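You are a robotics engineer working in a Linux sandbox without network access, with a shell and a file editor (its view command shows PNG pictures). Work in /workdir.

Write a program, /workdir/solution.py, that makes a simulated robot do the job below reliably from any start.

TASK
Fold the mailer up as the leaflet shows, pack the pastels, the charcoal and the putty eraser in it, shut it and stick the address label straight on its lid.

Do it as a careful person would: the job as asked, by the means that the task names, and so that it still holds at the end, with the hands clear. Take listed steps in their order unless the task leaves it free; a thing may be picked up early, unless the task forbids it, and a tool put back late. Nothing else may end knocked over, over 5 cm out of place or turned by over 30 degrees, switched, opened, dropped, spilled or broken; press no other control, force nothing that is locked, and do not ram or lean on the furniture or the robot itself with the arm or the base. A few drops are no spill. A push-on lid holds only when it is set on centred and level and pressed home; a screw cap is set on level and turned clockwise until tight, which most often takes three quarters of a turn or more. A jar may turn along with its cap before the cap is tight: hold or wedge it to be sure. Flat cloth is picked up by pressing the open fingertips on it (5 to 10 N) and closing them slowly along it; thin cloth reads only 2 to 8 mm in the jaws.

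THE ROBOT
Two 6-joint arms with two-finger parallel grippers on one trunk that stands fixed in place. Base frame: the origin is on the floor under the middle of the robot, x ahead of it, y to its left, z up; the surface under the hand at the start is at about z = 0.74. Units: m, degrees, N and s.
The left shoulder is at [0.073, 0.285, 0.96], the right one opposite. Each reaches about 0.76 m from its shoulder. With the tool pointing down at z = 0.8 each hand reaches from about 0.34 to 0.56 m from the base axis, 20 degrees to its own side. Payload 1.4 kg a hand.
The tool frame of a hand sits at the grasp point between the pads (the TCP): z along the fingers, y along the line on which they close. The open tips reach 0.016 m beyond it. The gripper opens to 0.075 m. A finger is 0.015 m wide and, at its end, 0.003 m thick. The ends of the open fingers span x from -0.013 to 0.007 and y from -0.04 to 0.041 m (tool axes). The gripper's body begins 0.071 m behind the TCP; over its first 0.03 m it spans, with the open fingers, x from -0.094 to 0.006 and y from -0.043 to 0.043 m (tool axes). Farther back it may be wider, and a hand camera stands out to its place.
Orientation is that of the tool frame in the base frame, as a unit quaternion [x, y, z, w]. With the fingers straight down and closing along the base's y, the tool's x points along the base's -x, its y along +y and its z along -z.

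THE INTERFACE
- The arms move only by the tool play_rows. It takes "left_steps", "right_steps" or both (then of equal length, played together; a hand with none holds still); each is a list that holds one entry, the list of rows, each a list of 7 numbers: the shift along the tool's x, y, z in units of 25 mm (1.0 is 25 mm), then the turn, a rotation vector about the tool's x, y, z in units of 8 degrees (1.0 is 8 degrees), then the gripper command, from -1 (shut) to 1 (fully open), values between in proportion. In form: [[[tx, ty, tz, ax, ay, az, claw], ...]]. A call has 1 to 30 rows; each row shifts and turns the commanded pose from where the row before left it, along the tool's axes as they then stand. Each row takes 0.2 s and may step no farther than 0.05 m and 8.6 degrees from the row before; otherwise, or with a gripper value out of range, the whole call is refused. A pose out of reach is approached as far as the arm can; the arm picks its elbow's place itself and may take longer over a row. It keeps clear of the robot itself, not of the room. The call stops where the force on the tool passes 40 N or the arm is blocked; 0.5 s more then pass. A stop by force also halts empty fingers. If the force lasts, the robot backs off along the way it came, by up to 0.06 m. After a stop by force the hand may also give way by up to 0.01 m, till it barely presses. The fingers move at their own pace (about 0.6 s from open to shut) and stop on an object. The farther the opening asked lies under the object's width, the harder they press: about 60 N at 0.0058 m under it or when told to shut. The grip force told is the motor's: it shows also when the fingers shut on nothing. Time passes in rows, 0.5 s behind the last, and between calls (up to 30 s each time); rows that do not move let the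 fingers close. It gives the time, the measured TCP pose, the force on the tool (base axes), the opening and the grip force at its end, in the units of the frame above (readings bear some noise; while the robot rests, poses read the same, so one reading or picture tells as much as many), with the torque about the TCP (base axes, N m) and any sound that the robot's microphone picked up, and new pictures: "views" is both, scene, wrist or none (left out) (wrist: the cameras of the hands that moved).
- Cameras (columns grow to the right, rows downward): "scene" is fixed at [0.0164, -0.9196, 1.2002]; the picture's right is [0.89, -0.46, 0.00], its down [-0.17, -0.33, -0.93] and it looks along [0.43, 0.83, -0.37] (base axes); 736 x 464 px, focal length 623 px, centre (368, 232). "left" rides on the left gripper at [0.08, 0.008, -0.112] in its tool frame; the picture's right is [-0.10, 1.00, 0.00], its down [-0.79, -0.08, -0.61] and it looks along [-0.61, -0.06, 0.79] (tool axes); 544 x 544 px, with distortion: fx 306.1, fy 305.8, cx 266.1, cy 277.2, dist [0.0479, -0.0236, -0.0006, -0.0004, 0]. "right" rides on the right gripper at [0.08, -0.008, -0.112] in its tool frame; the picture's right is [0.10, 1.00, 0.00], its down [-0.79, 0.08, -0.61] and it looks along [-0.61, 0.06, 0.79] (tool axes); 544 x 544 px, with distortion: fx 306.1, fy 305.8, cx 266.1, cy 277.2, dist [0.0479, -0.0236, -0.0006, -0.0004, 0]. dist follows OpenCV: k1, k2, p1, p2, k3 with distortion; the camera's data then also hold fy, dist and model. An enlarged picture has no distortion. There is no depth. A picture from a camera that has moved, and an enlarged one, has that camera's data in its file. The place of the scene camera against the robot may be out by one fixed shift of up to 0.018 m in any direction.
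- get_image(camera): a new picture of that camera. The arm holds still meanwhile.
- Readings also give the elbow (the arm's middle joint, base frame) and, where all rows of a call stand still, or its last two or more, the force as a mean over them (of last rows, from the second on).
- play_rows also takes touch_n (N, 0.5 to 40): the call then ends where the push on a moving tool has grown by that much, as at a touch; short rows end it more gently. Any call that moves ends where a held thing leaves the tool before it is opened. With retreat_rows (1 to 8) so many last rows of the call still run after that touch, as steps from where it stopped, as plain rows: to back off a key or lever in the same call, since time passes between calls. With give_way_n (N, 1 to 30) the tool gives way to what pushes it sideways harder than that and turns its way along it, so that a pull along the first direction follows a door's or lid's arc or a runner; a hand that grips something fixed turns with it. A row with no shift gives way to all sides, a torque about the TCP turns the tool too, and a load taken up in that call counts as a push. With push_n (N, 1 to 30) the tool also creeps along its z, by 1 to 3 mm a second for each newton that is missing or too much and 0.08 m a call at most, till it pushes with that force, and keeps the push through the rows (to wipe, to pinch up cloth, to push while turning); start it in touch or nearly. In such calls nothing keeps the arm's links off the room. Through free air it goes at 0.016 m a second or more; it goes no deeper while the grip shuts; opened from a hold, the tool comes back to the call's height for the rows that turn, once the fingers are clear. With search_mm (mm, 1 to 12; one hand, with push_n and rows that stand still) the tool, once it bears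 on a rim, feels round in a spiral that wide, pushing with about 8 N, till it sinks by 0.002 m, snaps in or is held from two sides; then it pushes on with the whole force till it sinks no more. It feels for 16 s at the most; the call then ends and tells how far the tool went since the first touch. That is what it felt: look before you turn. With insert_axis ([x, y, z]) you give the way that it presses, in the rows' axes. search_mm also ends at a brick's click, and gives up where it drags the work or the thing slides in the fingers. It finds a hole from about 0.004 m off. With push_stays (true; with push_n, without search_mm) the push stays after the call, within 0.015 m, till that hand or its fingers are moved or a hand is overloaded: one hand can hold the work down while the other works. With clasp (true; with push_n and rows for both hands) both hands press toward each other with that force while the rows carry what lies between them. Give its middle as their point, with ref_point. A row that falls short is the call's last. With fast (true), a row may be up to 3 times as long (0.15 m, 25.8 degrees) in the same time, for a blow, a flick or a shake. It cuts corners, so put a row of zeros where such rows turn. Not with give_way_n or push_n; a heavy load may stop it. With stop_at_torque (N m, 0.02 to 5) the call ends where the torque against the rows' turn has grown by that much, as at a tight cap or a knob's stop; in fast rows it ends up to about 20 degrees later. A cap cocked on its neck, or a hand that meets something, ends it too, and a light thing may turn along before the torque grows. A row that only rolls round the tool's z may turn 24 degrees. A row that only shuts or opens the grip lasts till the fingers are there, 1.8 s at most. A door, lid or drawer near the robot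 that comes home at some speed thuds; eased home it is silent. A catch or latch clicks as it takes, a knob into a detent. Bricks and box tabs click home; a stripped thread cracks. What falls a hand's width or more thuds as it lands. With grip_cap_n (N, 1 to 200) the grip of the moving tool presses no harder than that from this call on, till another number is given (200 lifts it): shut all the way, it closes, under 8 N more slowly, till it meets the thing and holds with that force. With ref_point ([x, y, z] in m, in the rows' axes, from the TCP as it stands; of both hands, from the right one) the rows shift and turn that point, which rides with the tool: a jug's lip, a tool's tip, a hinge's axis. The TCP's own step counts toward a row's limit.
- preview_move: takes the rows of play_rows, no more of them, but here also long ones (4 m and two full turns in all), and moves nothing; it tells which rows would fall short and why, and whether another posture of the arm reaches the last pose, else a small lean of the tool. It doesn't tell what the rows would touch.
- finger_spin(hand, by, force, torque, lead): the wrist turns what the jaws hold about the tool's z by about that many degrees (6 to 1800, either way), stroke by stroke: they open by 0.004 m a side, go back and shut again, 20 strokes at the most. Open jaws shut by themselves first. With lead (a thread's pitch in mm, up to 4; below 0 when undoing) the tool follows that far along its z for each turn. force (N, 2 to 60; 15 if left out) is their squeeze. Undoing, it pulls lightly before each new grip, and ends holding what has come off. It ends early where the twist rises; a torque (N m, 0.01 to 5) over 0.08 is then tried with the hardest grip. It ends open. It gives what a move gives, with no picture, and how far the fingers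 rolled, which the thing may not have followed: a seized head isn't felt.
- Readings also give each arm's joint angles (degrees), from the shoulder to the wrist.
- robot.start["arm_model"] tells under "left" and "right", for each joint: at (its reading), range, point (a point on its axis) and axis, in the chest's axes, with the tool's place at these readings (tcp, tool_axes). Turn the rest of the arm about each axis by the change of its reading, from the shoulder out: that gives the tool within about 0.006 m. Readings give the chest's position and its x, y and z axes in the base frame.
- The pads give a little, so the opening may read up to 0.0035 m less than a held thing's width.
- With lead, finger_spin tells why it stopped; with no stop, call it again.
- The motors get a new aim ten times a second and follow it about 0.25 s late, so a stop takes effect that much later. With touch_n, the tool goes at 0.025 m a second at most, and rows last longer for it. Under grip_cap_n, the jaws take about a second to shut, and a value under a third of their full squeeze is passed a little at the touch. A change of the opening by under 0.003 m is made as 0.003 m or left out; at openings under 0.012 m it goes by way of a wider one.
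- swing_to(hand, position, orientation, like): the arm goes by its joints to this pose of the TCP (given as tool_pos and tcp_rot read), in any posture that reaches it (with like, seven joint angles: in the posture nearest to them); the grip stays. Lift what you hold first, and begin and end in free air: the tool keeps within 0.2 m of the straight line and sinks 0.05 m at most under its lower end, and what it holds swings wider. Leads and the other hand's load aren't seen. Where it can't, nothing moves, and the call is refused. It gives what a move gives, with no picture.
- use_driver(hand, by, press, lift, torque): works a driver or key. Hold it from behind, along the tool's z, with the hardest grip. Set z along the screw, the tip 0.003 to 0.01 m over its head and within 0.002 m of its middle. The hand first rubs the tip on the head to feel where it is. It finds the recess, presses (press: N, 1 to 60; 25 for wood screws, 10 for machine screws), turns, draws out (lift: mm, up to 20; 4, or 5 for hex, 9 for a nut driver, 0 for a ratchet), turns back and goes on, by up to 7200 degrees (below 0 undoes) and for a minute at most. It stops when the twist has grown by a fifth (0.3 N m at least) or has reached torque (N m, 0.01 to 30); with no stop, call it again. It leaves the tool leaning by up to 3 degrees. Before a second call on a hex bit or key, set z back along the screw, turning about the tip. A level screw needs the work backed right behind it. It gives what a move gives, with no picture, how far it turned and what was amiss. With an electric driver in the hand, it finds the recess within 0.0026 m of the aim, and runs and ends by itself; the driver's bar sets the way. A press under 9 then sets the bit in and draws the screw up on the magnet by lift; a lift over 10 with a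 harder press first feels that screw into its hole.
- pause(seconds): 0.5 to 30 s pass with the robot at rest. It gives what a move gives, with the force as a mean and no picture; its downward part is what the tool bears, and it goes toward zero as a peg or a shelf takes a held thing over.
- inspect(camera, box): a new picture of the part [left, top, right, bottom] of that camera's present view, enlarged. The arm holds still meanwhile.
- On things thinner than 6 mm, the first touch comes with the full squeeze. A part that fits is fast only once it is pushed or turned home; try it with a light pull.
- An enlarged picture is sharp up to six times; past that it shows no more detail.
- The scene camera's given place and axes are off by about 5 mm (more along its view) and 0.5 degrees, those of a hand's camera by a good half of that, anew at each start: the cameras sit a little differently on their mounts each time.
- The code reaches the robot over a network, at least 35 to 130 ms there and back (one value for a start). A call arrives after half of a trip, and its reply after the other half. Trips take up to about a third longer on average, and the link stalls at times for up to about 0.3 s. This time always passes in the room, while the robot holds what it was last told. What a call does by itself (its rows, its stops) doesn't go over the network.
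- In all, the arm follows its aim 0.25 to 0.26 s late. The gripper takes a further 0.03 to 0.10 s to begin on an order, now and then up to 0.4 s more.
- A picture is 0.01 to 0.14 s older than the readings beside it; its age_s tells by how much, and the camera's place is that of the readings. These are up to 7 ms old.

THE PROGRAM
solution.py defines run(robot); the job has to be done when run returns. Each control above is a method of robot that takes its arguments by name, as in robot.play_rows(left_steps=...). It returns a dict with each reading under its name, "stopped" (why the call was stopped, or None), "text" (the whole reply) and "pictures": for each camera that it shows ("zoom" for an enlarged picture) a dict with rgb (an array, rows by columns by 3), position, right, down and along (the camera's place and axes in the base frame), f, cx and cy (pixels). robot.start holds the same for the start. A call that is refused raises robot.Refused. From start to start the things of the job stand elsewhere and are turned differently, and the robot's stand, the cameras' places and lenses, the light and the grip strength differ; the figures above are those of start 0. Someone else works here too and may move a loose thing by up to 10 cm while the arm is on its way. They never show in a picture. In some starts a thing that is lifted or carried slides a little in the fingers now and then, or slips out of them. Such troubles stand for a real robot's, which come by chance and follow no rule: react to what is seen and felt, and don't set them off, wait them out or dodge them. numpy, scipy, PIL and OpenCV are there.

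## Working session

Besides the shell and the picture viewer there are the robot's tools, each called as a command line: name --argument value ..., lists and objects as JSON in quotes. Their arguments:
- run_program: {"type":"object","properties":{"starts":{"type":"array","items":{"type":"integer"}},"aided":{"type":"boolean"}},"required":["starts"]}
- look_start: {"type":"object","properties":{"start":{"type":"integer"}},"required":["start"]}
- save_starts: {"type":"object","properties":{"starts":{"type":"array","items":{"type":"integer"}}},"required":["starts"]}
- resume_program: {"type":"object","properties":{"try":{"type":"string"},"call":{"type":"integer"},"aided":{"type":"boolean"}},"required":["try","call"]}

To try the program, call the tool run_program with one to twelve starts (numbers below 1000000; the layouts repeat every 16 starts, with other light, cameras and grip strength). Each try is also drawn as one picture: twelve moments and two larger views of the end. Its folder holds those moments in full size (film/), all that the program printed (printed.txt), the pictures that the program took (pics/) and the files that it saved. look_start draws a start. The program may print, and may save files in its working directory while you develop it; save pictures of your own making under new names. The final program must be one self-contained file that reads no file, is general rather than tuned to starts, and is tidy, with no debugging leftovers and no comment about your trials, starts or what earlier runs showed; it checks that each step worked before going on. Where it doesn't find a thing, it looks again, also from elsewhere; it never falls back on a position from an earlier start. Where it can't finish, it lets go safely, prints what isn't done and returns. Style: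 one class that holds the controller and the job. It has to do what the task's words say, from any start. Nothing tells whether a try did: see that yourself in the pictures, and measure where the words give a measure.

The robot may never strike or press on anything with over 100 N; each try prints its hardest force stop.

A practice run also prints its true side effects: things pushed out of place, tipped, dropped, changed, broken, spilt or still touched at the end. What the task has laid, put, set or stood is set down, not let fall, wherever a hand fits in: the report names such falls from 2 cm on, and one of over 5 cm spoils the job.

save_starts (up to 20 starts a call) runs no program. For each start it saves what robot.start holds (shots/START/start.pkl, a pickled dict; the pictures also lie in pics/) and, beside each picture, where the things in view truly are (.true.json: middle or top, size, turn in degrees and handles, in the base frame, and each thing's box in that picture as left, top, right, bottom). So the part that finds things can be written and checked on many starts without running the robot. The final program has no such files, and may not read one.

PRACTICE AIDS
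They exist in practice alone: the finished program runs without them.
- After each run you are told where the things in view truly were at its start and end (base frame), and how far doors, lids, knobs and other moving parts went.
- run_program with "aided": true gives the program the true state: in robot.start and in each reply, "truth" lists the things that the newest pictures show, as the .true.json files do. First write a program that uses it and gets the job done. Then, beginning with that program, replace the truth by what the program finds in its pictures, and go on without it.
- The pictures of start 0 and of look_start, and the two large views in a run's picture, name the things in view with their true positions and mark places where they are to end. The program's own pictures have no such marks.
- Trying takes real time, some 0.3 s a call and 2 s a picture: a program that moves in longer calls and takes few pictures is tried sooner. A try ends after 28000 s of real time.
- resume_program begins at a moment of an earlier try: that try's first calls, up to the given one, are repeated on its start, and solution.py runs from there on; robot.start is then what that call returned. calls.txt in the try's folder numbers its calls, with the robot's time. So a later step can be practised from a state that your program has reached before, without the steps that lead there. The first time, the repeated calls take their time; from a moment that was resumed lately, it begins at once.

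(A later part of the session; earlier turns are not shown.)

run_program --starts '[156,157,158,159,160,161,162,163,164,165,166,167]' --aided true

```text
start 156: the program ran to its end; ended at 1422 s after 626 calls; force stops 0; side effects: none; picture: runs/123_start156/film.png
truly, at the start (base frame, m): mailer middle [0.253, 0.022, 0.741], turned -96.0 degrees; pastels middle [0.37, -0.406, 0.757], turned -90.0 degrees; mailer inside top [0.257, 0.021, 0.743], turned -96.0 degrees; charcoal middle [0.295, -0.401, 0.756], turned -96.0 degrees; putty eraser middle [0.231, -0.408, 0.756], turned -85.0 degrees; label middle [0.298, 0.38, 0.815], turned -90.0 degrees; mailer back wall middle [0.347, 0.013, 0.741], turned to -0.0 degrees (shut 90.0, open 0.0); mailer front wall middle [0.159, 0.031, 0.741], turned to -0.0 degrees (shut 90.0, open 0.0); mailer right outer wall middle [0.24, -0.112, 0.741], turned to -0.0 degrees (shut 90.0, open 0.0); mailer right back ear middle [0.334, -0.108, 0.741], turned to 0.0 degrees (shut 90.0, open 0.0); mailer left outer wall middle [0.266, 0.155, 0.741], turned to -0.0 degrees (shut 90.0, open 0.0); mailer left back ear middle [0.357, 0.134, 0.741], turned to 0.0 degrees (shut 90.0, open 0.0); mailer right front ear middle [0.148, -0.09, 0.741], turned to -0.0 degrees (shut 90.0, open 0.0); mailer lid middle [0.439, 0.004, 0.741], turned to -0.0 degrees (shut 90.0, open 0.0); mailer right wall top middle [0.236, -0.15, 0.741], turned to 0.0 degrees (shut 90.0, open 0.0); mailer left front ear middle [0.172, 0.152, 0.741], turned to -0.0 degrees (shut 90.0, open 0.0)
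truly, at the end (base frame, m): mailer middle [0.392, 0.044, 0.741], turned -102.0 degrees; label middle [0.394, 0.037, 0.812], turned -102.0 degrees; label feeder middle [0.324, 0.38, 0.777], turned -90.0 degrees; picking board middle [0.305, -0.402, 0.744], turned -93.0 degrees; mailer left wall top middle [0.412, 0.137, 0.813], turned to 85.1 degrees (shut 90.0, open 0.0); mailer left front ear middle [0.38, 0.144, 0.776], turned to 89.5 degrees (shut 90.0, open 0.0); mailer left outer wall middle [0.413, 0.141, 0.777], turned to 89.6 degrees (shut 90.0, open 0.0); mailer left inner wall middle [0.411, 0.134, 0.778], turned to 94.3 degrees (shut 90.0, open 0.0); mailer left lid wing middle [0.412, 0.128, 0.784], turned to 91.4 degrees (shut 90.0, open 0.0); mailer leaflet middle [0.584, -0.333, 0.873], turned -91.0 degrees; folded orange t-shirt middle [0.322, 0.585, 0.771], turned -89.0 degrees; folded orange t-shirt middle [0.331, 0.578, 0.75], turned -91.0 degrees; mailer right wall top middle [0.372, -0.049, 0.813], turned to 87.5 degrees (shut 90.0, open 0.0); mailer front wall middle [0.334, 0.057, 0.777], turned to 89.4 degrees (shut 90.0, open 0.0); mailer lid middle [0.393, 0.044, 0.81], turned to 91.5 degrees (shut 90.0, open 0.0); mailer right outer wall middle [0.371, -0.052, 0.777], turned to 89.6 degrees (shut 90.0, open 0.0)
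truly, parts that move: mailer back wall turns from 90 (shut) to 0 (open) degrees: -0 at the start, -0 to 146.3 on the way, 90.8 at the end; mailer front wall turns from 90 (shut) to 0 (open) degrees: -0 at the start, -0 to 154.4 on the way, 89.4 at the end; mailer right outer wall turns from 90 (shut) to 0 (open) degrees: -0 at the start, -0 to 90.3 on the way, 89.6 at the end; mailer right back ear turns from 90 (shut) to 0 (open) degrees: 0 at the start, -23.9 to 136.3 on the way, 89.5 at the end; mailer left outer wall turns from 90 (shut) to 0 (open) degrees: -0 at the start, -0.9 to 90.3 on the way, 89.6 at the end; mailer left back ear turns from 90 (shut) to 0 (open) degrees: 0 at the start, -11 to 142.4 on the way, 89.5 at the end; mailer right front ear turns from 90 (shut) to 0 (open) degrees: -0 at the start, -56.4 to 141 on the way, 89.5 at the end; mailer lid turns from 90 (shut) to 0 (open) degrees: -0 at the start, -43.8 to 91.5 on the way, 91.5 at the end
The mailer is folded, packed, shut and labelled.

start 157: the program ran to its end; ended at 1382 s after 611 calls; force stops 0; side effects: none; picture: runs/123_start157/film.png
truly, at the start (base frame, m): mailer middle [0.376, 0.023, 0.741], turned -99.0 degrees; pastels middle [0.502, -0.299, 0.757], turned -73.0 degrees; mailer inside top [0.38, 0.023, 0.743], turned -99.0 degrees; charcoal middle [0.429, -0.317, 0.756], turned -79.0 degrees; putty eraser middle [0.369, -0.342, 0.756], turned -68.0 degrees; label middle [0.398, 0.38, 0.815], turned -90.0 degrees; mailer right inner wall middle [0.343, -0.185, 0.741], turned to 0.0 degrees (shut 90.0, open 0.0); mailer right wall top middle [0.349, -0.147, 0.741], turned to 0.0 degrees (shut 90.0, open 0.0); mailer right outer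 wall middle [0.355, -0.109, 0.741], turned to -0.0 degrees (shut 90.0, open 0.0); picking board middle [0.439, -0.315, 0.744], turned -76.0 degrees; mailer front wall middle [0.283, 0.038, 0.741], turned to 0.0 degrees (shut 90.0, open 0.0); mailer right front ear middle [0.265, -0.082, 0.741], turned to -0.0 degrees (shut 90.0, open 0.0); mailer right back ear middle [0.449, -0.111, 0.741], turned to 0.0 degrees (shut 90.0, open 0.0); mailer left front ear middle [0.303, 0.158, 0.741], turned to -0.0 degrees (shut 90.0, open 0.0); mailer left outer wall middle [0.397, 0.156, 0.741], turned to -0.0 degrees (shut 90.0, open 0.0); mailer left wall top middle [0.403, 0.194, 0.741], turned to 0.0 degrees (shut 90.0, open 0.0)
truly, at the end (base frame, m): label middle [0.383, 0.036, 0.812], turned -103.0 degrees; label feeder middle [0.424, 0.38, 0.777], turned -90.0 degrees; picking board middle [0.439, -0.315, 0.744], turned -76.0 degrees; mailer left wall top middle [0.402, 0.134, 0.813], turned to 88.5 degrees (shut 90.0, open 0.0); mailer left outer wall middle [0.403, 0.137, 0.777], turned to 89.6 degrees (shut 90.0, open 0.0); mailer right wall top middle [0.363, -0.052, 0.813], turned to 90.0 degrees (shut 90.0, open 0.0); folded orange t-shirt middle [0.422, 0.585, 0.771], turned -89.0 degrees; mailer front wall middle [0.325, 0.053, 0.777], turned to 89.4 degrees (shut 90.0, open 0.0); mailer lid middle [0.383, 0.041, 0.81], turned to 91.4 degrees (shut 90.0, open 0.0); mailer right outer wall middle [0.362, -0.055, 0.777], turned to 89.6 degrees (shut 90.0, open 0.0); folded orange t-shirt middle [0.431, 0.578, 0.75], turned -91.0 degrees; mailer right inner wall middle [0.364, -0.048, 0.778], turned to 89.4 degrees (shut 90.0, open 0.0); mailer right lid wing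 middle [0.366, -0.044, 0.784], turned to 90.3 degrees (shut 90.0, open 0.0); mailer back wall middle [0.44, 0.029, 0.777], turned to 90.9 degrees (shut 90.0, open 0.0); mailer leaflet middle [0.679, -0.335, 0.873], turned -90.0 degrees
truly, parts that move: mailer right inner wall turns from 90 (shut) to 0 (open) degrees: 0 at the start, 0 to 106.6 on the way, 89.4 at the end; mailer right wall top turns from 90 (shut) to 0 (open) degrees: 0 at the start, -0.1 to 99.1 on the way, 90 at the end; mailer right outer wall turns from 90 (shut) to 0 (open) degrees: -0 at the start, -0 to 90.3 on the way, 89.6 at the end; mailer front wall turns from 90 (shut) to 0 (open) degrees: 0 at the start, 0 to 152.7 on the way, 89.4 at the end; mailer right front ear turns from 90 (shut) to 0 (open) degrees: -0 at the start, -50.6 to 144.9 on the way, 89.5 at the end; mailer right back ear turns from 90 (shut) to 0 (open) degrees: 0 at the start, -23.3 to 142.5 on the way, 89.5 at the end; mailer left front ear turns from 90 (shut) to 0 (open) degrees: -0 at the start, -50.6 to 150.7 on the way, 89.5 at the end; mailer left outer wall turns from 90 (shut) to 0 (open) degrees: -0 at the start, -0.2 to 90.3 on the way, 89.6 at the end
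Trouble: the camera has lost the pastels
The mailer is folded, packed, shut and labelled.

start 158: the program ran to its end; ended at 1327 s after 585 calls; force stops 0; side effects: none; picture: runs/123_start158/film.png
truly, at the start (base frame, m): mailer middle [0.439, 0.079, 0.741], turned -71.0 degrees; pastels middle [0.515, -0.298, 0.757], turned -102.0 degrees; mailer inside top [0.443, 0.08, 0.743], turned -71.0 degrees; charcoal middle [0.442, -0.278, 0.756], turned -108.0 degrees; putty eraser middle [0.378, -0.271, 0.756], turned -97.0 degrees; label middle [0.448, 0.43, 0.815], turned -90.0 degrees; mailer front wall middle [0.35, 0.047, 0.741], turned to 0.0 degrees (shut 90.0, open 0.0); mailer left front ear middle [0.311, 0.162, 0.741], turned to -0.0 degrees (shut 90.0, open 0.0); mailer right front ear middle [0.391, -0.067, 0.741], turned to -0.0 degrees (shut 90.0, open 0.0); mailer left outer wall middle [0.395, 0.205, 0.741], turned to -0.0 degrees (shut 90.0, open 0.0); picking board middle [0.452, -0.281, 0.744], turned -105.0 degrees; mailer left wall top middle [0.382, 0.242, 0.741], turned to 0.0 degrees (shut 90.0, open 0.0); mailer right inner wall middle [0.509, -0.12, 0.741], turned to 0.0 degrees (shut 90.0, open 0.0); mailer right wall top middle [0.496, -0.084, 0.741], turned to 0.0 degrees (shut 90.0, open 0.0); mailer left inner wall middle [0.369, 0.278, 0.741], turned to 0.0 degrees (shut 90.0, open 0.0); mailer right outer wall middle [0.483, -0.048, 0.741], turned to -0.0 degrees (shut 90.0, open 0.0)
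truly, at the end (base frame, m): label middle [0.386, 0.028, 0.812], turned -102.0 degrees; label feeder middle [0.474, 0.43, 0.777], turned -90.0 degrees; picking board middle [0.452, -0.282, 0.744], turned -105.0 degrees; mailer left wall top middle [0.405, 0.129, 0.813], turned to 87.3 degrees (shut 90.0, open 0.0); mailer left outer wall middle [0.406, 0.132, 0.777], turned to 89.6 degrees (shut 90.0, open 0.0); mailer left inner wall middle [0.404, 0.125, 0.778], turned to 92.1 degrees (shut 90.0, open 0.0); mailer right wall top middle [0.366, -0.057, 0.813], turned to 88.7 degrees (shut 90.0, open 0.0); mailer right outer wall middle [0.365, -0.061, 0.777], turned to 89.6 degrees (shut 90.0, open 0.0); mailer front wall middle [0.327, 0.048, 0.777], turned to 89.4 degrees (shut 90.0, open 0.0); mailer lid middle [0.386, 0.036, 0.81], turned to 91.5 degrees (shut 90.0, open 0.0); mailer right lid wing middle [0.369, -0.049, 0.784], turned to 90.8 degrees (shut 90.0, open 0.0); mailer back wall middle [0.443, 0.024, 0.777], turned to 90.8 degrees (shut 90.0, open 0.0); folded orange t-shirt middle [0.472, 0.635, 0.771], turned -89.0 degrees; folded orange t-shirt middle [0.481, 0.628, 0.75], turned -91.0 degrees; mailer leaflet middle [0.729, -0.285, 0.873], turned -90.0 degrees
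truly, parts that move: mailer front wall turns from 90 (shut) to 0 (open) degrees: 0 at the start, 0 to 153 on the way, 89.4 at the end; mailer left front ear turns from 90 (shut) to 0 (open) degrees: -0 at the start, -51.7 to 149.9 on the way, 89.5 at the end; mailer right front ear turns from 90 (shut) to 0 (open) degrees: -0 at the start, -51.7 to 138.9 on the way, 89.5 at the end; mailer left outer wall turns from 90 (shut) to 0 (open) degrees: -0 at the start, -0.3 to 90.2 on the way, 89.6 at the end; mailer left wall top turns from 90 (shut) to 0 (open) degrees: 0 at the start, -0.6 to 99.2 on the way, 87.3 at the end; mailer right inner wall turns from 90 (shut) to 0 (open) degrees: 0 at the start, 0 to 108.2 on the way, 90.7 at the end; mailer right wall top turns from 90 (shut) to 0 (open) degrees: 0 at the start, -0.4 to 99.3 on the way, 88.7 at the end; mailer left inner wall turns from 90 (shut) to 0 (open) degrees: 0 at the start, 0 to 105.9 on the way, 92.1 at the end
The mailer is folded, packed, shut and labelled.

start 159: the program ran to its end; ended at 1563 s after 672 calls; force stops 0; side effects: none; picture: runs/123_start159/film.png
truly, at the start (base frame, m): mailer middle [0.332, 0.062, 0.741], turned -100.0 degrees; pastels middle [0.384, -0.338, 0.757], turned -84.0 degrees; mailer inside top [0.336, 0.062, 0.743], turned -100.0 degrees; charcoal middle [0.309, -0.342, 0.756], turned -90.0 degrees; putty eraser middle [0.245, -0.356, 0.756], turned -79.0 degrees; label middle [0.298, 0.38, 0.815], turned -90.0 degrees; mailer front wall middle [0.24, 0.08, 0.741], turned to 0.0 degrees (shut 90.0, open 0.0); mailer right front ear middle [0.219, -0.04, 0.741], turned to -0.0 degrees (shut 90.0, open 0.0); mailer right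 outer wall middle [0.308, -0.069, 0.741], turned to -0.0 degrees (shut 90.0, open 0.0); mailer right inner wall middle [0.294, -0.145, 0.741], turned to 0.0 degrees (shut 90.0, open 0.0); mailer left front ear middle [0.263, 0.199, 0.741], turned to -0.0 degrees (shut 90.0, open 0.0); mailer back wall middle [0.425, 0.045, 0.741], turned to -0.0 degrees (shut 90.0, open 0.0); picking board middle [0.319, -0.342, 0.744], turned -87.0 degrees; mailer right wall top middle [0.301, -0.108, 0.741], turned to 0.0 degrees (shut 90.0, open 0.0); mailer left outer wall middle [0.357, 0.194, 0.741], turned to -0.0 degrees (shut 90.0, open 0.0); mailer right back ear middle [0.402, -0.074, 0.741], turned to 0.0 degrees (shut 90.0, open 0.0)
truly, at the end (base frame, m): mailer middle [0.401, 0.039, 0.741], turned -104.0 degrees; label middle [0.403, 0.03, 0.812], turned -104.0 degrees; label feeder middle [0.324, 0.38, 0.777], turned -90.0 degrees; picking board middle [0.319, -0.342, 0.744], turned -87.0 degrees; mailer left wall top middle [0.425, 0.131, 0.813], turned to 84.5 degrees (shut 90.0, open 0.0); mailer left front ear middle [0.393, 0.139, 0.776], turned to 89.5 degrees (shut 90.0, open 0.0); mailer leaflet middle [0.583, -0.334, 0.873], turned -91.0 degrees; mailer left outer wall middle [0.426, 0.134, 0.777], turned to 89.6 degrees (shut 90.0, open 0.0); mailer left inner wall middle [0.424, 0.127, 0.778], turned to 94.9 degrees (shut 90.0, open 0.0); mailer left lid wing middle [0.424, 0.122, 0.784], turned to 91.5 degrees (shut 90.0, open 0.0); folded orange t-shirt middle [0.322, 0.585, 0.771], turned -89.0 degrees; folded orange t-shirt middle [0.331, 0.578, 0.75], turned -91.0 degrees; mailer right wall top middle [0.378, -0.054, 0.813], turned to 88.2 degrees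 (shut 90.0, open 0.0); mailer front wall middle [0.344, 0.053, 0.777], turned to 89.4 degrees (shut 90.0, open 0.0); mailer right outer wall middle [0.377, -0.057, 0.777], turned to 89.6 degrees (shut 90.0, open 0.0); mailer lid middle [0.402, 0.038, 0.81], turned to 91.5 degrees (shut 90.0, open 0.0)
truly, parts that move: mailer front wall turns from 90 (shut) to 0 (open) degrees: 0 at the start, 0 to 153.6 on the way, 89.4 at the end; mailer right front ear turns from 90 (shut) to 0 (open) degrees: -0 at the start, -53.8 to 137.7 on the way, 89.5 at the end; mailer right outer wall turns from 90 (shut) to 0 (open) degrees: -0 at the start, -0 to 90.3 on the way, 89.6 at the end; mailer right inner wall turns from 90 (shut) to 0 (open) degrees: 0 at the start, 0 to 110.6 on the way, 91.2 at the end; mailer left front ear turns from 90 (shut) to 0 (open) degrees: -0 at the start, -53.8 to 146.1 on the way, 89.5 at the end; mailer back wall turns from 90 (shut) to 0 (open) degrees: -0 at the start, -0 to 145.5 on the way, 90.8 at the end; mailer right wall top turns from 90 (shut) to 0 (open) degrees: 0 at the start, -0.4 to 99.2 on the way, 88.2 at the end; mailer left outer wall turns from 90 (shut) to 0 (open) degrees: -0 at the start, -0.3 to 90.3 on the way, 89.6 at the end
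The mailer is folded, packed, shut and labelled.

start 160: the program ran to its end; ended at 1363 s after 601 calls; force stops 0; side effects: none; picture: runs/123_start160/film.png
truly, at the start (base frame, m): mailer middle [0.307, -0.049, 0.741], turned -68.0 degrees; pastels middle [0.428, -0.384, 0.757], turned -81.0 degrees; mailer inside top [0.311, -0.048, 0.743], turned -68.0 degrees; charcoal middle [0.354, -0.392, 0.756], turned -87.0 degrees; putty eraser middle [0.291, -0.409, 0.756], turned -76.0 degrees; label middle [0.348, 0.33, 0.815], turned -90.0 degrees; picking board middle [0.364, -0.391, 0.744], turned -84.0 degrees; mailer front wall middle [0.22, -0.084, 0.741], turned to 0.0 degrees (shut 90.0, open 0.0); mailer left outer wall middle [0.257, 0.075, 0.741], turned to -0.0 degrees (shut 90.0, open 0.0); mailer left front ear middle [0.175, 0.029, 0.741], turned to -0.0 degrees (shut 90.0, open 0.0); mailer back wall middle [0.395, -0.014, 0.741], turned to -0.0 degrees (shut 90.0, open 0.0); mailer left wall top middle [0.243, 0.111, 0.741], turned to 0.0 degrees (shut 90.0, open 0.0); mailer right inner wall middle [0.386, -0.245, 0.741], turned to 0.0 degrees (shut 90.0, open 0.0); mailer left back ear middle [0.348, 0.098, 0.741], turned to 0.0 degrees (shut 90.0, open 0.0); mailer right wall top middle [0.371, -0.21, 0.741], turned to 0.0 degrees (shut 90.0, open 0.0); mailer left inner wall middle [0.229, 0.147, 0.741], turned to 0.0 degrees (shut 90.0, open 0.0)
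truly, at the end (base frame, m): mailer middle [0.39, 0.044, 0.741], turned -102.0 degrees; label middle [0.389, 0.034, 0.812], turned -103.0 degrees; label feeder middle [0.374, 0.33, 0.777], turned -90.0 degrees; picking board middle [0.364, -0.391, 0.744], turned -84.0 degrees; mailer left wall top middle [0.411, 0.137, 0.813], turned to 88.7 degrees (shut 90.0, open 0.0); folded orange t-shirt middle [0.372, 0.535, 0.771], turned -89.0 degrees; mailer left front ear middle [0.378, 0.144, 0.776], turned to 89.5 degrees (shut 90.0, open 0.0); mailer left outer wall middle [0.411, 0.14, 0.777], turned to 89.6 degrees (shut 90.0, open 0.0); folded orange t-shirt middle [0.381, 0.528, 0.75], turned -91.0 degrees; mailer left lid wing middle [0.41, 0.129, 0.784], turned to 90.2 degrees (shut 90.0, open 0.0); mailer left inner wall middle [0.41, 0.133, 0.778], turned to 90.7 degrees (shut 90.0, open 0.0); mailer right wall top middle [0.37, -0.049, 0.813], turned to 87.9 degrees (shut 90.0, open 0.0); mailer leaflet middle [0.629, -0.385, 0.873], turned -90.0 degrees; mailer front wall middle [0.332, 0.057, 0.777], turned to 89.4 degrees (shut 90.0, open 0.0); mailer lid middle [0.391, 0.044, 0.81], turned to 91.5 degrees (shut 90.0, open 0.0); mailer right outer wall middle [0.369, -0.052, 0.777], turned to 89.6 degrees (shut 90.0, open 0.0)
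truly, parts that move: mailer front wall turns from 90 (shut) to 0 (open) degrees: 0 at the start, 0 to 153.6 on the way, 89.4 at the end; mailer left outer wall turns from 90 (shut) to 0 (open) degrees: -0 at the start, -0 to 90.3 on the way, 89.6 at the end; mailer left front ear turns from 90 (shut) to 0 (open) degrees: -0 at the start, -53.6 to 142.2 on the way, 89.5 at the end; mailer back wall turns from 90 (shut) to 0 (open) degrees: -0 at the start, -0 to 144.5 on the way, 90.8 at the end; mailer left wall top turns from 90 (shut) to 0 (open) degrees: 0 at the start, -1 to 99 on the way, 88.7 at the end; mailer right inner wall turns from 90 (shut) to 0 (open) degrees: 0 at the start, 0 to 109.7 on the way, 91.5 at the end; mailer left back ear turns from 90 (shut) to 0 (open) degrees: 0 at the start, -19.3 to 137.2 on the way, 89.5 at the end; mailer right wall top turns from 90 (shut) to 0 (open) degrees: 0 at the start, -0.8 to 98.9 on the way, 87.9 at the end
Trouble: the camera has lost the pastels
The mailer is folded, packed, shut and labelled.

start 161: the program ran to its end; ended at 1360 s after 583 calls; force stops 0; side effects: none; picture: runs/123_start161/film.png
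truly, at the start (base frame, m): mailer middle [0.401, 0.117, 0.741], turned -88.0 degrees; pastels middle [0.435, -0.28, 0.757], turned -111.0 degrees; mailer inside top [0.405, 0.117, 0.743], turned -88.0 degrees; charcoal middle [0.366, -0.25, 0.756], turned -117.0 degrees; putty eraser middle [0.304, -0.233, 0.756], turned -106.0 degrees; label middle [0.348, 0.48, 0.815], turned -90.0 degrees; mailer front wall middle [0.307, 0.114, 0.741], turned to 0.0 degrees (shut 90.0, open 0.0); picking board middle [0.376, -0.254, 0.744], turned -114.0 degrees; mailer right inner wall middle [0.409, -0.094, 0.741], turned to 0.0 degrees (shut 90.0, open 0.0); mailer left front ear middle [0.304, 0.235, 0.741], turned to -0.0 degrees (shut 90.0, open 0.0); mailer right front ear middle [0.313, -0.007, 0.741], turned to -0.0 degrees (shut 90.0, open 0.0); mailer right wall top middle [0.408, -0.055, 0.741], turned to 0.0 degrees (shut 90.0, open 0.0); mailer left outer wall middle [0.396, 0.251, 0.741], turned to -0.0 degrees (shut 90.0, open 0.0); mailer right outer wall middle [0.406, -0.017, 0.741], turned to -0.0 degrees (shut 90.0, open 0.0); mailer back wall middle [0.496, 0.121, 0.741], turned to -0.0 degrees (shut 90.0, open 0.0); mailer left wall top middle [0.395, 0.29, 0.741], turned to 0.0 degrees (shut 90.0, open 0.0)
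truly, at the end (base frame, m): label middle [0.397, 0.045, 0.812], turned -103.0 degrees; picking board middle [0.376, -0.254, 0.744], turned -114.0 degrees; label feeder middle [0.374, 0.48, 0.777], turned -90.0 degrees; mailer left wall top middle [0.418, 0.139, 0.813], turned to 85.4 degrees (shut 90.0, open 0.0); mailer left inner wall middle [0.417, 0.135, 0.778], turned to 94.0 degrees (shut 90.0, open 0.0); mailer right wall top middle [0.374, -0.046, 0.813], turned to 89.9 degrees (shut 90.0, open 0.0); mailer front wall middle [0.338, 0.06, 0.777], turned to 89.4 degrees (shut 90.0, open 0.0); mailer lid middle [0.396, 0.046, 0.81], turned to 91.5 degrees (shut 90.0, open 0.0); mailer right outer wall middle [0.373, -0.049, 0.777], turned to 89.6 degrees (shut 90.0, open 0.0); mailer leaflet middle [0.629, -0.235, 0.873], turned -90.0 degrees; mailer right lid wing middle [0.377, -0.038, 0.784], turned to 90.9 degrees (shut 90.0, open 0.0); mailer back wall middle [0.453, 0.033, 0.777], turned to 90.8 degrees (shut 90.0, open 0.0); folded orange t-shirt middle [0.372, 0.685, 0.771], turned -89.0 degrees; folded orange t-shirt middle [0.381, 0.678, 0.75], turned -91.0 degrees
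truly, parts that move: mailer front wall turns from 90 (shut) to 0 (open) degrees: 0 at the start, 0 to 153.3 on the way, 89.4 at the end; mailer right inner wall turns from 90 (shut) to 0 (open) degrees: 0 at the start, 0 to 106.3 on the way, 89.5 at the end; mailer left front ear turns from 90 (shut) to 0 (open) degrees: -0 at the start, -52.4 to 147.6 on the way, 89.5 at the end; mailer right front ear turns from 90 (shut) to 0 (open) degrees: -0 at the start, -52.4 to 139 on the way, 89.5 at the end; mailer right wall top turns from 90 (shut) to 0 (open) degrees: 0 at the start, -0.1 to 99.1 on the way, 89.9 at the end; mailer left outer wall turns from 90 (shut) to 0 (open) degrees: -0 at the start, -0.4 to 90.2 on the way, 89.6 at the end; mailer right outer wall turns from 90 (shut) to 0 (open) degrees: -0 at the start, -0 to 90.2 on the way, 89.6 at the end; mailer back wall turns from 90 (shut) to 0 (open) degrees: -0 at the start, -0 to 144 on the way, 90.8 at the end
The mailer is folded, packed, shut and labelled.

start 162: the program ran to its end; ended at 1367 s after 575 calls; force stops 0; side effects: none; picture: runs/123_start162/film.png
truly, at the start (base frame, m): mailer middle [0.336, -0.048, 0.741], turned -62.0 degrees; pastels middle [0.386, -0.415, 0.757], turned -84.0 degrees; mailer inside top [0.34, -0.046, 0.743], turned -62.0 degrees; charcoal middle [0.311, -0.418, 0.756], turned -90.0 degrees; putty eraser middle [0.248, -0.431, 0.756], turned -79.0 degrees; label middle [0.348, 0.28, 0.815], turned -90.0 degrees; mailer left front ear middle [0.197, 0.015, 0.741], turned to -0.0 degrees (shut 90.0, open 0.0); mailer left outer wall middle [0.273, 0.07, 0.741], turned to -0.0 degrees (shut 90.0, open 0.0); mailer front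 wall middle [0.253, -0.093, 0.741], turned to 0.0 degrees (shut 90.0, open 0.0); mailer right front ear middle [0.312, -0.199, 0.741], turned to -0.0 degrees (shut 90.0, open 0.0); picking board middle [0.321, -0.418, 0.744], turned -87.0 degrees; mailer left wall top middle [0.254, 0.104, 0.741], turned to 0.0 degrees (shut 90.0, open 0.0); mailer left back ear middle [0.361, 0.103, 0.741], turned to 0.0 degrees (shut 90.0, open 0.0); mailer right inner wall middle [0.436, -0.234, 0.741], turned to 0.0 degrees (shut 90.0, open 0.0); mailer left inner wall middle [0.236, 0.138, 0.741], turned to 0.0 degrees (shut 90.0, open 0.0); mailer back wall middle [0.42, -0.003, 0.741], turned to -0.0 degrees (shut 90.0, open 0.0)
truly, at the end (base frame, m): mailer middle [0.38, 0.044, 0.741], turned -100.0 degrees; label middle [0.381, 0.039, 0.812], turned -102.0 degrees; label feeder middle [0.374, 0.28, 0.777], turned -90.0 degrees; picking board middle [0.321, -0.418, 0.744], turned -87.0 degrees; folded orange t-shirt middle [0.372, 0.485, 0.771], turned -89.0 degrees; folded orange t-shirt middle [0.381, 0.478, 0.75], turned -91.0 degrees; mailer left wall top middle [0.397, 0.138, 0.813], turned to 88.2 degrees (shut 90.0, open 0.0); mailer left front ear middle [0.365, 0.144, 0.776], turned to 89.5 degrees (shut 90.0, open 0.0); mailer left outer wall middle [0.398, 0.141, 0.777], turned to 89.6 degrees (shut 90.0, open 0.0); mailer left lid wing middle [0.397, 0.129, 0.784], turned to 91.1 degrees (shut 90.0, open 0.0); mailer left inner wall middle [0.396, 0.134, 0.778], turned to 91.2 degrees (shut 90.0, open 0.0); mailer right wall top middle [0.363, -0.049, 0.813], turned to 85.7 degrees (shut 90.0, open 0.0); mailer lid middle [0.381, 0.044, 0.81], turned to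 91.5 degrees (shut 90.0, open 0.0); mailer front wall middle [0.322, 0.055, 0.777], turned to 89.4 degrees (shut 90.0, open 0.0); mailer right outer wall middle [0.363, -0.053, 0.777], turned to 89.6 degrees (shut 90.0, open 0.0); mailer leaflet middle [0.629, -0.435, 0.873], turned -90.0 degrees
truly, parts that move: mailer left front ear turns from 90 (shut) to 0 (open) degrees: -0 at the start, -57.2 to 140.3 on the way, 89.5 at the end; mailer left outer wall turns from 90 (shut) to 0 (open) degrees: -0 at the start, -0.2 to 90.3 on the way, 89.6 at the end; mailer front wall turns from 90 (shut) to 0 (open) degrees: 0 at the start, 0 to 154.7 on the way, 89.4 at the end; mailer right front ear turns from 90 (shut) to 0 (open) degrees: -0 at the start, -57.2 to 150.1 on the way, 89.5 at the end; mailer left wall top turns from 90 (shut) to 0 (open) degrees: 0 at the start, 0 to 99.3 on the way, 88.2 at the end; mailer left back ear turns from 90 (shut) to 0 (open) degrees: 0 at the start, -19.6 to 138.5 on the way, 89.5 at the end; mailer right inner wall turns from 90 (shut) to 0 (open) degrees: 0 at the start, 0 to 111.7 on the way, 93.7 at the end; mailer left inner wall turns from 90 (shut) to 0 (open) degrees: 0 at the start, 0 to 109.4 on the way, 91.2 at the end
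The mailer is folded, packed, shut and labelled.

start 163: the program ran to its end; ended at 1373 s after 596 calls; force stops 0; side effects: none; picture: runs/123_start163/film.png
truly, at the start (base frame, m): mailer middle [0.345, 0.098, 0.741], turned -106.0 degrees; pastels middle [0.501, -0.347, 0.757], turned -96.0 degrees; mailer inside top [0.349, 0.097, 0.743], turned -106.0 degrees; charcoal middle [0.427, -0.336, 0.756], turned -102.0 degrees; putty eraser middle [0.362, -0.336, 0.756], turned -91.0 degrees; label middle [0.398, 0.43, 0.815], turned -90.0 degrees; mailer front wall middle [0.255, 0.124, 0.741], turned to 0.0 degrees (shut 90.0, open 0.0); mailer right front ear middle [0.222, 0.007, 0.741], turned to -0.0 degrees (shut 90.0, open 0.0); mailer right inner wall middle [0.286, -0.105, 0.741], turned to 0.0 degrees (shut 90.0, open 0.0); mailer right outer wall middle [0.308, -0.031, 0.741], turned to -0.0 degrees (shut 90.0, open 0.0); mailer right wall top middle [0.297, -0.068, 0.741], turned to 0.0 degrees (shut 90.0, open 0.0); mailer right back ear middle [0.401, -0.045, 0.741], turned to 0.0 degrees (shut 90.0, open 0.0); mailer back wall middle [0.436, 0.071, 0.741], turned to -0.0 degrees (shut 90.0, open 0.0); mailer right lid wing middle [0.493, -0.064, 0.741], turned to 0.0 degrees (shut 90.0, open 0.0); mailer left front ear middle [0.29, 0.24, 0.741], turned to -0.0 degrees (shut 90.0, open 0.0); picking board middle [0.437, -0.337, 0.744], turned -99.0 degrees
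truly, at the end (base frame, m): label middle [0.384, 0.032, 0.812], turned -102.0 degrees; label feeder middle [0.424, 0.43, 0.777], turned -90.0 degrees; picking board middle [0.437, -0.337, 0.744], turned -99.0 degrees; mailer left wall top middle [0.405, 0.132, 0.813], turned to 86.0 degrees (shut 90.0, open 0.0); mailer left outer wall middle [0.406, 0.135, 0.777], turned to 89.6 degrees (shut 90.0, open 0.0); mailer right wall top middle [0.364, -0.054, 0.813], turned to 89.9 degrees (shut 90.0, open 0.0); mailer front wall middle [0.327, 0.051, 0.777], turned to 89.4 degrees (shut 90.0, open 0.0); mailer right outer wall middle [0.364, -0.058, 0.777], turned to 89.6 degrees (shut 90.0, open 0.0); mailer lid middle [0.385, 0.038, 0.81], turned to 91.5 degrees (shut 90.0, open 0.0); mailer right lid wing middle [0.368, -0.047, 0.784], turned to 89.2 degrees (shut 90.0, open 0.0); mailer right inner wall middle [0.365, -0.051, 0.778], turned to 89.6 degrees (shut 90.0, open 0.0); folded orange t-shirt middle [0.422, 0.635, 0.771], turned -89.0 degrees; folded orange t-shirt middle [0.431, 0.628, 0.75], turned -91.0 degrees; mailer back wall middle [0.442, 0.026, 0.777], turned to 90.8 degrees (shut 90.0, open 0.0); mailer leaflet middle [0.694, -0.281, 0.873], turned -93.0 degrees
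truly, parts that move: mailer front wall turns from 90 (shut) to 0 (open) degrees: 0 at the start, 0 to 153.6 on the way, 89.4 at the end; mailer right front ear turns from 90 (shut) to 0 (open) degrees: -0 at the start, -53.5 to 139.4 on the way, 89.5 at the end; mailer right inner wall turns from 90 (shut) to 0 (open) degrees: 0 at the start, 0 to 108.3 on the way, 89.6 at the end; mailer right outer wall turns from 90 (shut) to 0 (open) degrees: -0 at the start, -0 to 90.3 on the way, 89.6 at the end; mailer right wall top turns from 90 (shut) to 0 (open) degrees: 0 at the start, -0.4 to 99.3 on the way, 89.9 at the end; mailer right back ear turns from 90 (shut) to 0 (open) degrees: 0 at the start, -20.2 to 141.7 on the way, 89.5 at the end; mailer back wall turns from 90 (shut) to 0 (open) degrees: -0 at the start, -0 to 144.9 on the way, 90.8 at the end; mailer right lid wing turns from 90 (shut) to 0 (open) degrees: 0 at the start, -0.9 to 152.5 on the way, 89.2 at the end
The mailer is folded, packed, shut and labelled.

start 164: the program ran to its end; ended at 1467 s after 644 calls; force stops 0; side effects: none; picture: runs/123_start164/film.png
truly, at the start (base frame, m): mailer middle [0.277, 0.12, 0.741], turned -95.0 degrees; pastels middle [0.418, -0.348, 0.757], turned -107.0 degrees; mailer inside top [0.281, 0.12, 0.743], turned -95.0 degrees; charcoal middle [0.347, -0.323, 0.756], turned -113.0 degrees; putty eraser middle [0.283, -0.311, 0.756], turned -102.0 degrees; label middle [0.348, 0.43, 0.815], turned -90.0 degrees; mailer back wall middle [0.371, 0.111, 0.741], turned to -0.0 degrees (shut 90.0, open 0.0); picking board middle [0.356, -0.326, 0.744], turned -110.0 degrees; mailer left outer wall middle [0.29, 0.254, 0.741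], turned to -0.0 degrees (shut 90.0, open 0.0); mailer left back ear middle [0.381, 0.232, 0.741], turned to 0.0 degrees (shut 90.0, open 0.0); mailer front wall middle [0.183, 0.129, 0.741], turned to -0.0 degrees (shut 90.0, open 0.0); mailer right inner wall middle [0.257, -0.09, 0.741], turned to 0.0 degrees (shut 90.0, open 0.0); mailer right back ear middle [0.359, -0.009, 0.741], turned to 0.0 degrees (shut 90.0, open 0.0); mailer right outer wall middle [0.265, -0.013, 0.741], turned to -0.0 degrees (shut 90.0, open 0.0); mailer left wall top middle [0.293, 0.292, 0.741], turned to 0.0 degrees (shut 90.0, open 0.0); mailer lid middle [0.464, 0.103, 0.741], turned to -0.0 degrees (shut 90.0, open 0.0)
truly, at the end (base frame, m): label middle [0.397, 0.042, 0.813], turned -102.0 degrees; label feeder middle [0.374, 0.43, 0.777], turned -90.0 degrees; picking board middle [0.356, -0.326, 0.744], turned -110.0 degrees; mailer left wall top middle [0.417, 0.14, 0.813], turned to 85.8 degrees (shut 90.0, open 0.0); mailer left inner wall middle [0.416, 0.137, 0.778], turned to 93.6 degrees (shut 90.0, open 0.0); mailer front wall middle [0.338, 0.061, 0.777], turned to 89.4 degrees (shut 90.0, open 0.0); mailer right wall top middle [0.375, -0.045, 0.813], turned to 89.2 degrees (shut 90.0, open 0.0); mailer lid middle [0.397, 0.047, 0.81], turned to 91.5 degrees (shut 90.0, open 0.0); mailer leaflet middle [0.629, -0.285, 0.873], turned -90.0 degrees; mailer right outer wall middle [0.374, -0.049, 0.777], turned to 89.6 degrees (shut 90.0, open 0.0); mailer right lid wing middle [0.379, -0.037, 0.784], turned to 91.1 degrees (shut 90.0, open 0.0); folded orange t-shirt middle [0.372, 0.635, 0.771], turned -89.0 degrees; folded orange t-shirt middle [0.381, 0.628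, 0.75], turned -91.0 degrees; mailer back wall middle [0.453, 0.035, 0.777], turned to 90.8 degrees (shut 90.0, open 0.0)
truly, parts that move: mailer back wall turns from 90 (shut) to 0 (open) degrees: -0 at the start, -0 to 148.3 on the way, 90.8 at the end; mailer left outer wall turns from 90 (shut) to 0 (open) degrees: -0 at the start, -0.1 to 90.3 on the way, 89.6 at the end; mailer left back ear turns from 90 (shut) to 0 (open) degrees: 0 at the start, -13.9 to 139.9 on the way, 89.5 at the end; mailer front wall turns from 90 (shut) to 0 (open) degrees: -0 at the start, -0 to 154.8 on the way, 89.4 at the end; mailer right inner wall turns from 90 (shut) to 0 (open) degrees: 0 at the start, 0 to 109.7 on the way, 90.2 at the end; mailer right back ear turns from 90 (shut) to 0 (open) degrees: 0 at the start, -28.7 to 144.8 on the way, 89.5 at the end; mailer right outer wall turns from 90 (shut) to 0 (open) degrees: -0 at the start, -0 to 90.3 on the way, 89.6 at the end; mailer left wall top turns from 90 (shut) to 0 (open) degrees: 0 at the start, -0.8 to 99.1 on the way, 85.8 at the end
Trouble: the fingers don't hold the charcoal
The mailer is folded, packed, shut and labelled.

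start 165: the program ran to its end; ended at 1465 s after 610 calls; force stops 0; side effects: none; picture: runs/123_start165/film.png
truly, at the start (base frame, m): mailer middle [0.252, 0.032, 0.741], turned -72.0 degrees; pastels middle [0.391, -0.285, 0.757], turned -67.0 degrees; mailer inside top [0.256, 0.033, 0.743], turned -72.0 degrees; charcoal middle [0.32, -0.311, 0.756], turned -73.0 degrees; putty eraser middle [0.263, -0.342, 0.756], turned -62.0 degrees; label middle [0.298, 0.38, 0.815], turned -90.0 degrees; mailer back wall middle [0.342, 0.062, 0.741], turned to -0.0 degrees (shut 90.0, open 0.0); mailer left outer wall middle [0.21, 0.159, 0.741], turned to -0.0 degrees (shut 90.0, open 0.0); mailer front wall middle [0.162, 0.002, 0.741], turned to -0.0 degrees (shut 90.0, open 0.0); mailer left back ear middle [0.302, 0.177, 0.741], turned to 0.0 degrees (shut 90.0, open 0.0); picking board middle [0.329, -0.307, 0.744], turned -70.0 degrees; mailer left wall top middle [0.197, 0.196, 0.741], turned to 0.0 degrees (shut 90.0, open 0.0); mailer right inner wall middle [0.318, -0.168, 0.741], turned to 0.0 degrees (shut 90.0, open 0.0); mailer right outer wall middle [0.294, -0.095, 0.741], turned to -0.0 degrees (shut 90.0, open 0.0); mailer right back ear middle [0.378, -0.054, 0.741], turned to 0.0 degrees (shut 90.0, open 0.0); mailer lid middle [0.43, 0.091, 0.741], turned to -0.0 degrees (shut 90.0, open 0.0)
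truly, at the end (base frame, m): mailer middle [0.385, 0.047, 0.741], turned -103.0 degrees; label middle [0.39, 0.047, 0.812], turned -102.0 degrees; label feeder middle [0.324, 0.38, 0.777], turned -90.0 degrees; picking board middle [0.337, -0.325, 0.744], turned -78.0 degrees; mailer left wall top middle [0.407, 0.14, 0.813], turned to 88.6 degrees (shut 90.0, open 0.0); mailer left front ear middle [0.375, 0.147, 0.776], turned to 89.5 degrees (shut 90.0, open 0.0); mailer left outer wall middle [0.408, 0.143, 0.777], turned to 89.6 degrees (shut 90.0, open 0.0); mailer left lid wing middle [0.407, 0.131, 0.784], turned to 90.2 degrees (shut 90.0, open 0.0); mailer left inner wall middle [0.406, 0.136, 0.778], turned to 90.9 degrees (shut 90.0, open 0.0); mailer leaflet middle [0.58, -0.335, 0.873], turned -90.0 degrees; folded orange t-shirt middle [0.322, 0.585, 0.771], turned -89.0 degrees; folded orange t-shirt middle [0.331, 0.578, 0.75], turned -91.0 degrees; mailer right wall top middle [0.364, -0.046, 0.813], turned to 89.1 degrees (shut 90.0, open 0.0); mailer front wall middle [0.328, 0.06, 0.777], turned to 89.4 degrees (shut 90.0, open 0.0); mailer lid middle [0.386, 0.047, 0.81], turned to 91.4 degrees (shut 90.0, open 0.0); mailer right outer wall middle [0.363, -0.049, 0.777], turned to 89.6 degrees (shut 90.0, open 0.0)
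truly, parts that move: mailer back wall turns from 90 (shut) to 0 (open) degrees: -0 at the start, -0 to 146.2 on the way, 90.9 at the end; mailer left outer wall turns from 90 (shut) to 0 (open) degrees: -0 at the start, -0 to 90.2 on the way, 89.6 at the end; mailer front wall turns from 90 (shut) to 0 (open) degrees: -0 at the start, -0 to 155.5 on the way, 89.4 at the end; mailer left back ear turns from 90 (shut) to 0 (open) degrees: 0 at the start, -10.9 to 145.7 on the way, 89.5 at the end; mailer left wall top turns from 90 (shut) to 0 (open) degrees: 0 at the start, -0.1 to 99.3 on the way, 88.6 at the end; mailer right inner wall turns from 90 (shut) to 0 (open) degrees: 0 at the start, -0.1 to 107.4 on the way, 90.3 at the end; mailer right outer wall turns from 90 (shut) to 0 (open) degrees: -0 at the start, -0 to 90.3 on the way, 89.6 at the end; mailer right back ear turns from 90 (shut) to 0 (open) degrees: 0 at the start, -23.8 to 145.4 on the way, 89.5 at the end
The mailer is folded, packed, shut and labelled.

start 166: the program ran to its end; ended at 1379 s after 602 calls; force stops 0; side effects: none; picture: runs/123_start166/film.png
truly, at the start (base frame, m): mailer middle [0.304, 0.042, 0.741], turned -73.0 degrees; pastels middle [0.426, -0.358, 0.757], turned -91.0 degrees; mailer inside top [0.308, 0.043, 0.743], turned -73.0 degrees; charcoal middle [0.351, -0.353, 0.756], turned -97.0 degrees; putty eraser middle [0.286, -0.359, 0.756], turned -86.0 degrees; label middle [0.348, 0.43, 0.815], turned -90.0 degrees; mailer right inner wall middle [0.367, -0.16, 0.741], turned to 0.0 degrees (shut 90.0, open 0.0); mailer right wall top middle [0.356, -0.123, 0.741], turned to 0.0 degrees (shut 90.0, open 0.0); picking board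 middle [0.361, -0.354, 0.744], turned -94.0 degrees; mailer right outer wall middle [0.344, -0.086, 0.741], turned to -0.0 degrees (shut 90.0, open 0.0); mailer front wall middle [0.214, 0.014, 0.741], turned to 0.0 degrees (shut 90.0, open 0.0); mailer left outer wall middle [0.264, 0.17, 0.741], turned to -0.0 degrees (shut 90.0, open 0.0); mailer left front ear middle [0.179, 0.13, 0.741], turned to -0.0 degrees (shut 90.0, open 0.0); mailer right front ear middle [0.251, -0.102, 0.741], turned to -0.0 degrees (shut 90.0, open 0.0); mailer back wall middle [0.394, 0.07, 0.741], turned to -0.0 degrees (shut 90.0, open 0.0); mailer right back ear middle [0.429, -0.046, 0.741], turned to 0.0 degrees (shut 90.0, open 0.0)
truly, at the end (base frame, m): label middle [0.394, 0.037, 0.812], turned -104.0 degrees; label feeder middle [0.374, 0.43, 0.777], turned -90.0 degrees; picking board middle [0.361, -0.354, 0.744], turned -94.0 degrees; mailer right wall top middle [0.372, -0.05, 0.812], turned to 90.4 degrees (shut 90.0, open 0.0); mailer leaflet middle [0.629, -0.285, 0.873], turned -90.0 degrees; mailer lid middle [0.395, 0.042, 0.81], turned to 91.5 degrees (shut 90.0, open 0.0); mailer right outer wall middle [0.371, -0.053, 0.777], turned to 89.6 degrees (shut 90.0, open 0.0); mailer right lid wing middle [0.375, -0.043, 0.784], turned to 89.2 degrees (shut 90.0, open 0.0); folded orange t-shirt middle [0.372, 0.635, 0.771], turned -89.0 degrees; folded orange t-shirt middle [0.381, 0.628, 0.75], turned -91.0 degrees; mailer back wall middle [0.451, 0.029, 0.777], turned to 90.8 degrees (shut 90.0, open 0.0)
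truly, parts that move: mailer right inner wall turns from 90 (shut) to 0 (open) degrees: 0 at the start, 0 to 105.2 on the way, 89 at the end; mailer right wall top turns from 90 (shut) to 0 (open) degrees: 0 at the start, -0.7 to 99.1 on the way, 90.4 at the end; mailer right outer wall turns from 90 (shut) to 0 (open) degrees: -0 at the start, -0 to 90.2 on the way, 89.6 at the end; mailer front wall turns from 90 (shut) to 0 (open) degrees: 0 at the start, 0 to 153.6 on the way, 89.4 at the end; mailer left outer wall turns from 90 (shut) to 0 (open) degrees: -0 at the start, -1.1 to 90 on the way, 89.6 at the end; mailer left front ear turns from 90 (shut) to 0 (open) degrees: -0 at the start, -53.6 to 149.1 on the way, 89.5 at the end; mailer right front ear turns from 90 (shut) to 0 (open) degrees: -0 at the start, -53.6 to 136.2 on the way, 89.5 at the end; mailer back wall turns from 90 (shut) to 0 (open) degrees: -0 at the start, -0 to 146.2 on the way, 90.8 at the end
The mailer is folded, packed, shut and labelled.

start 167: the program ran to its end; ended at 1356 s after 605 calls; force stops 0; side effects: none; picture: runs/123_start167/film.png
truly, at the start (base frame, m): mailer middle [0.454, -0.063, 0.741], turned -57.0 degrees; pastels middle [0.541, -0.469, 0.757], turned -108.0 degrees; mailer inside top [0.458, -0.061, 0.743], turned -57.0 degrees; charcoal middle [0.471, -0.442, 0.756], turned -114.0 degrees; putty eraser middle [0.408, -0.429, 0.756], turned -103.0 degrees; label middle [0.448, 0.33, 0.815], turned -90.0 degrees; label feeder middle [0.474, 0.33, 0.777], turned -90.0 degrees; folded orange t-shirt middle [0.472, 0.535, 0.771], turned -89.0 degrees; folded orange t-shirt middle [0.481, 0.528, 0.75], turned -91.0 degrees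; mailer left inner wall middle [0.34, 0.115, 0.741], turned to 0.0 degrees (shut 90.0, open 0.0); picking board middle [0.48, -0.446, 0.744], turned -111.0 degrees; mailer left wall top middle [0.361, 0.083, 0.741], turned to 0.0 degrees (shut 90.0, open 0.0); mailer left back ear middle [0.467, 0.09, 0.741], turned to 0.0 degrees (shut 90.0, open 0.0); mailer left outer wall middle [0.382, 0.05, 0.741], turned to -0.0 degrees (shut 90.0, open 0.0); mailer left lid wing middle [0.551, 0.134, 0.741], turned to 0.0 degrees (shut 90.0, open 0.0)
truly, at the end (base frame, m): label middle [0.384, 0.039, 0.812], turned -102.0 degrees; label feeder middle [0.474, 0.33, 0.777], turned -90.0 degrees; mailer left wall top middle [0.405, 0.143, 0.813], turned to 88.9 degrees (shut 90.0, open 0.0); mailer left front ear middle [0.372, 0.15, 0.776], turned to 89.5 degrees (shut 90.0, open 0.0); mailer left outer wall middle [0.405, 0.146, 0.777], turned to 89.6 degrees (shut 90.0, open 0.0); mailer left lid wing middle [0.404, 0.134, 0.784], turned to 91.6 degrees (shut 90.0, open 0.0); picking board middle [0.48, -0.446, 0.744], turned -111.0 degrees; folded orange t-shirt middle [0.472, 0.535, 0.771], turned -89.0 degrees; folded orange t-shirt middle [0.481, 0.528, 0.75], turned -91.0 degrees; mailer right wall top middle [0.367, -0.043, 0.813], turned to 86.3 degrees (shut 90.0, open 0.0); mailer lid middle [0.386, 0.05, 0.81], turned to 91.5 degrees (shut 90.0, open 0.0); mailer front wall middle [0.327, 0.062, 0.777], turned to 89.4 degrees (shut 90.0, open 0.0); mailer tuck flap middle [0.33, 0.061, 0.776], turned to 88.1 degrees (shut 90.0, open 0.0); mailer right outer wall middle [0.366, -0.047, 0.777], turned to 89.6 degrees (shut 90.0, open 0.0); mailer right inner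 wall middle [0.367, -0.04, 0.778], turned to 93.1 degrees (shut 90.0, open 0.0); mailer right lid wing middle [0.37, -0.036, 0.784], turned to 89.2 degrees (shut 90.0, open 0.0)
truly, parts that move: mailer left inner wall turns from 90 (shut) to 0 (open) degrees: 0 at the start, 0 to 109.6 on the way, 90.5 at the end; mailer left wall top turns from 90 (shut) to 0 (open) degrees: 0 at the start, -0.2 to 99.1 on the way, 88.9 at the end; mailer left back ear turns from 90 (shut) to 0 (open) degrees: 0 at the start, -19.8 to 139.2 on the way, 89.5 at the end; mailer left outer wall turns from 90 (shut) to 0 (open) degrees: -0 at the start, -0.1 to 90.2 on the way, 89.6 at the end; mailer left lid wing turns from 90 (shut) to 0 (open) degrees: 0 at the start, -0.2 to 153.3 on the way, 91.6 at the end; mailer right front ear turns from 90 (shut) to 0 (open) degrees: -0 at the start, -56.2 to 142.8 on the way, 89.5 at the end; mailer front wall turns from 90 (shut) to 0 (open) degrees: 0 at the start, 0 to 154.4 on the way, 89.4 at the end; mailer right wall top turns from 90 (shut) to 0 (open) degrees: 0 at the start, -0.1 to 99.3 on the way, 86.3 at the end
The mailer is folded, packed, shut and labelled.
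```

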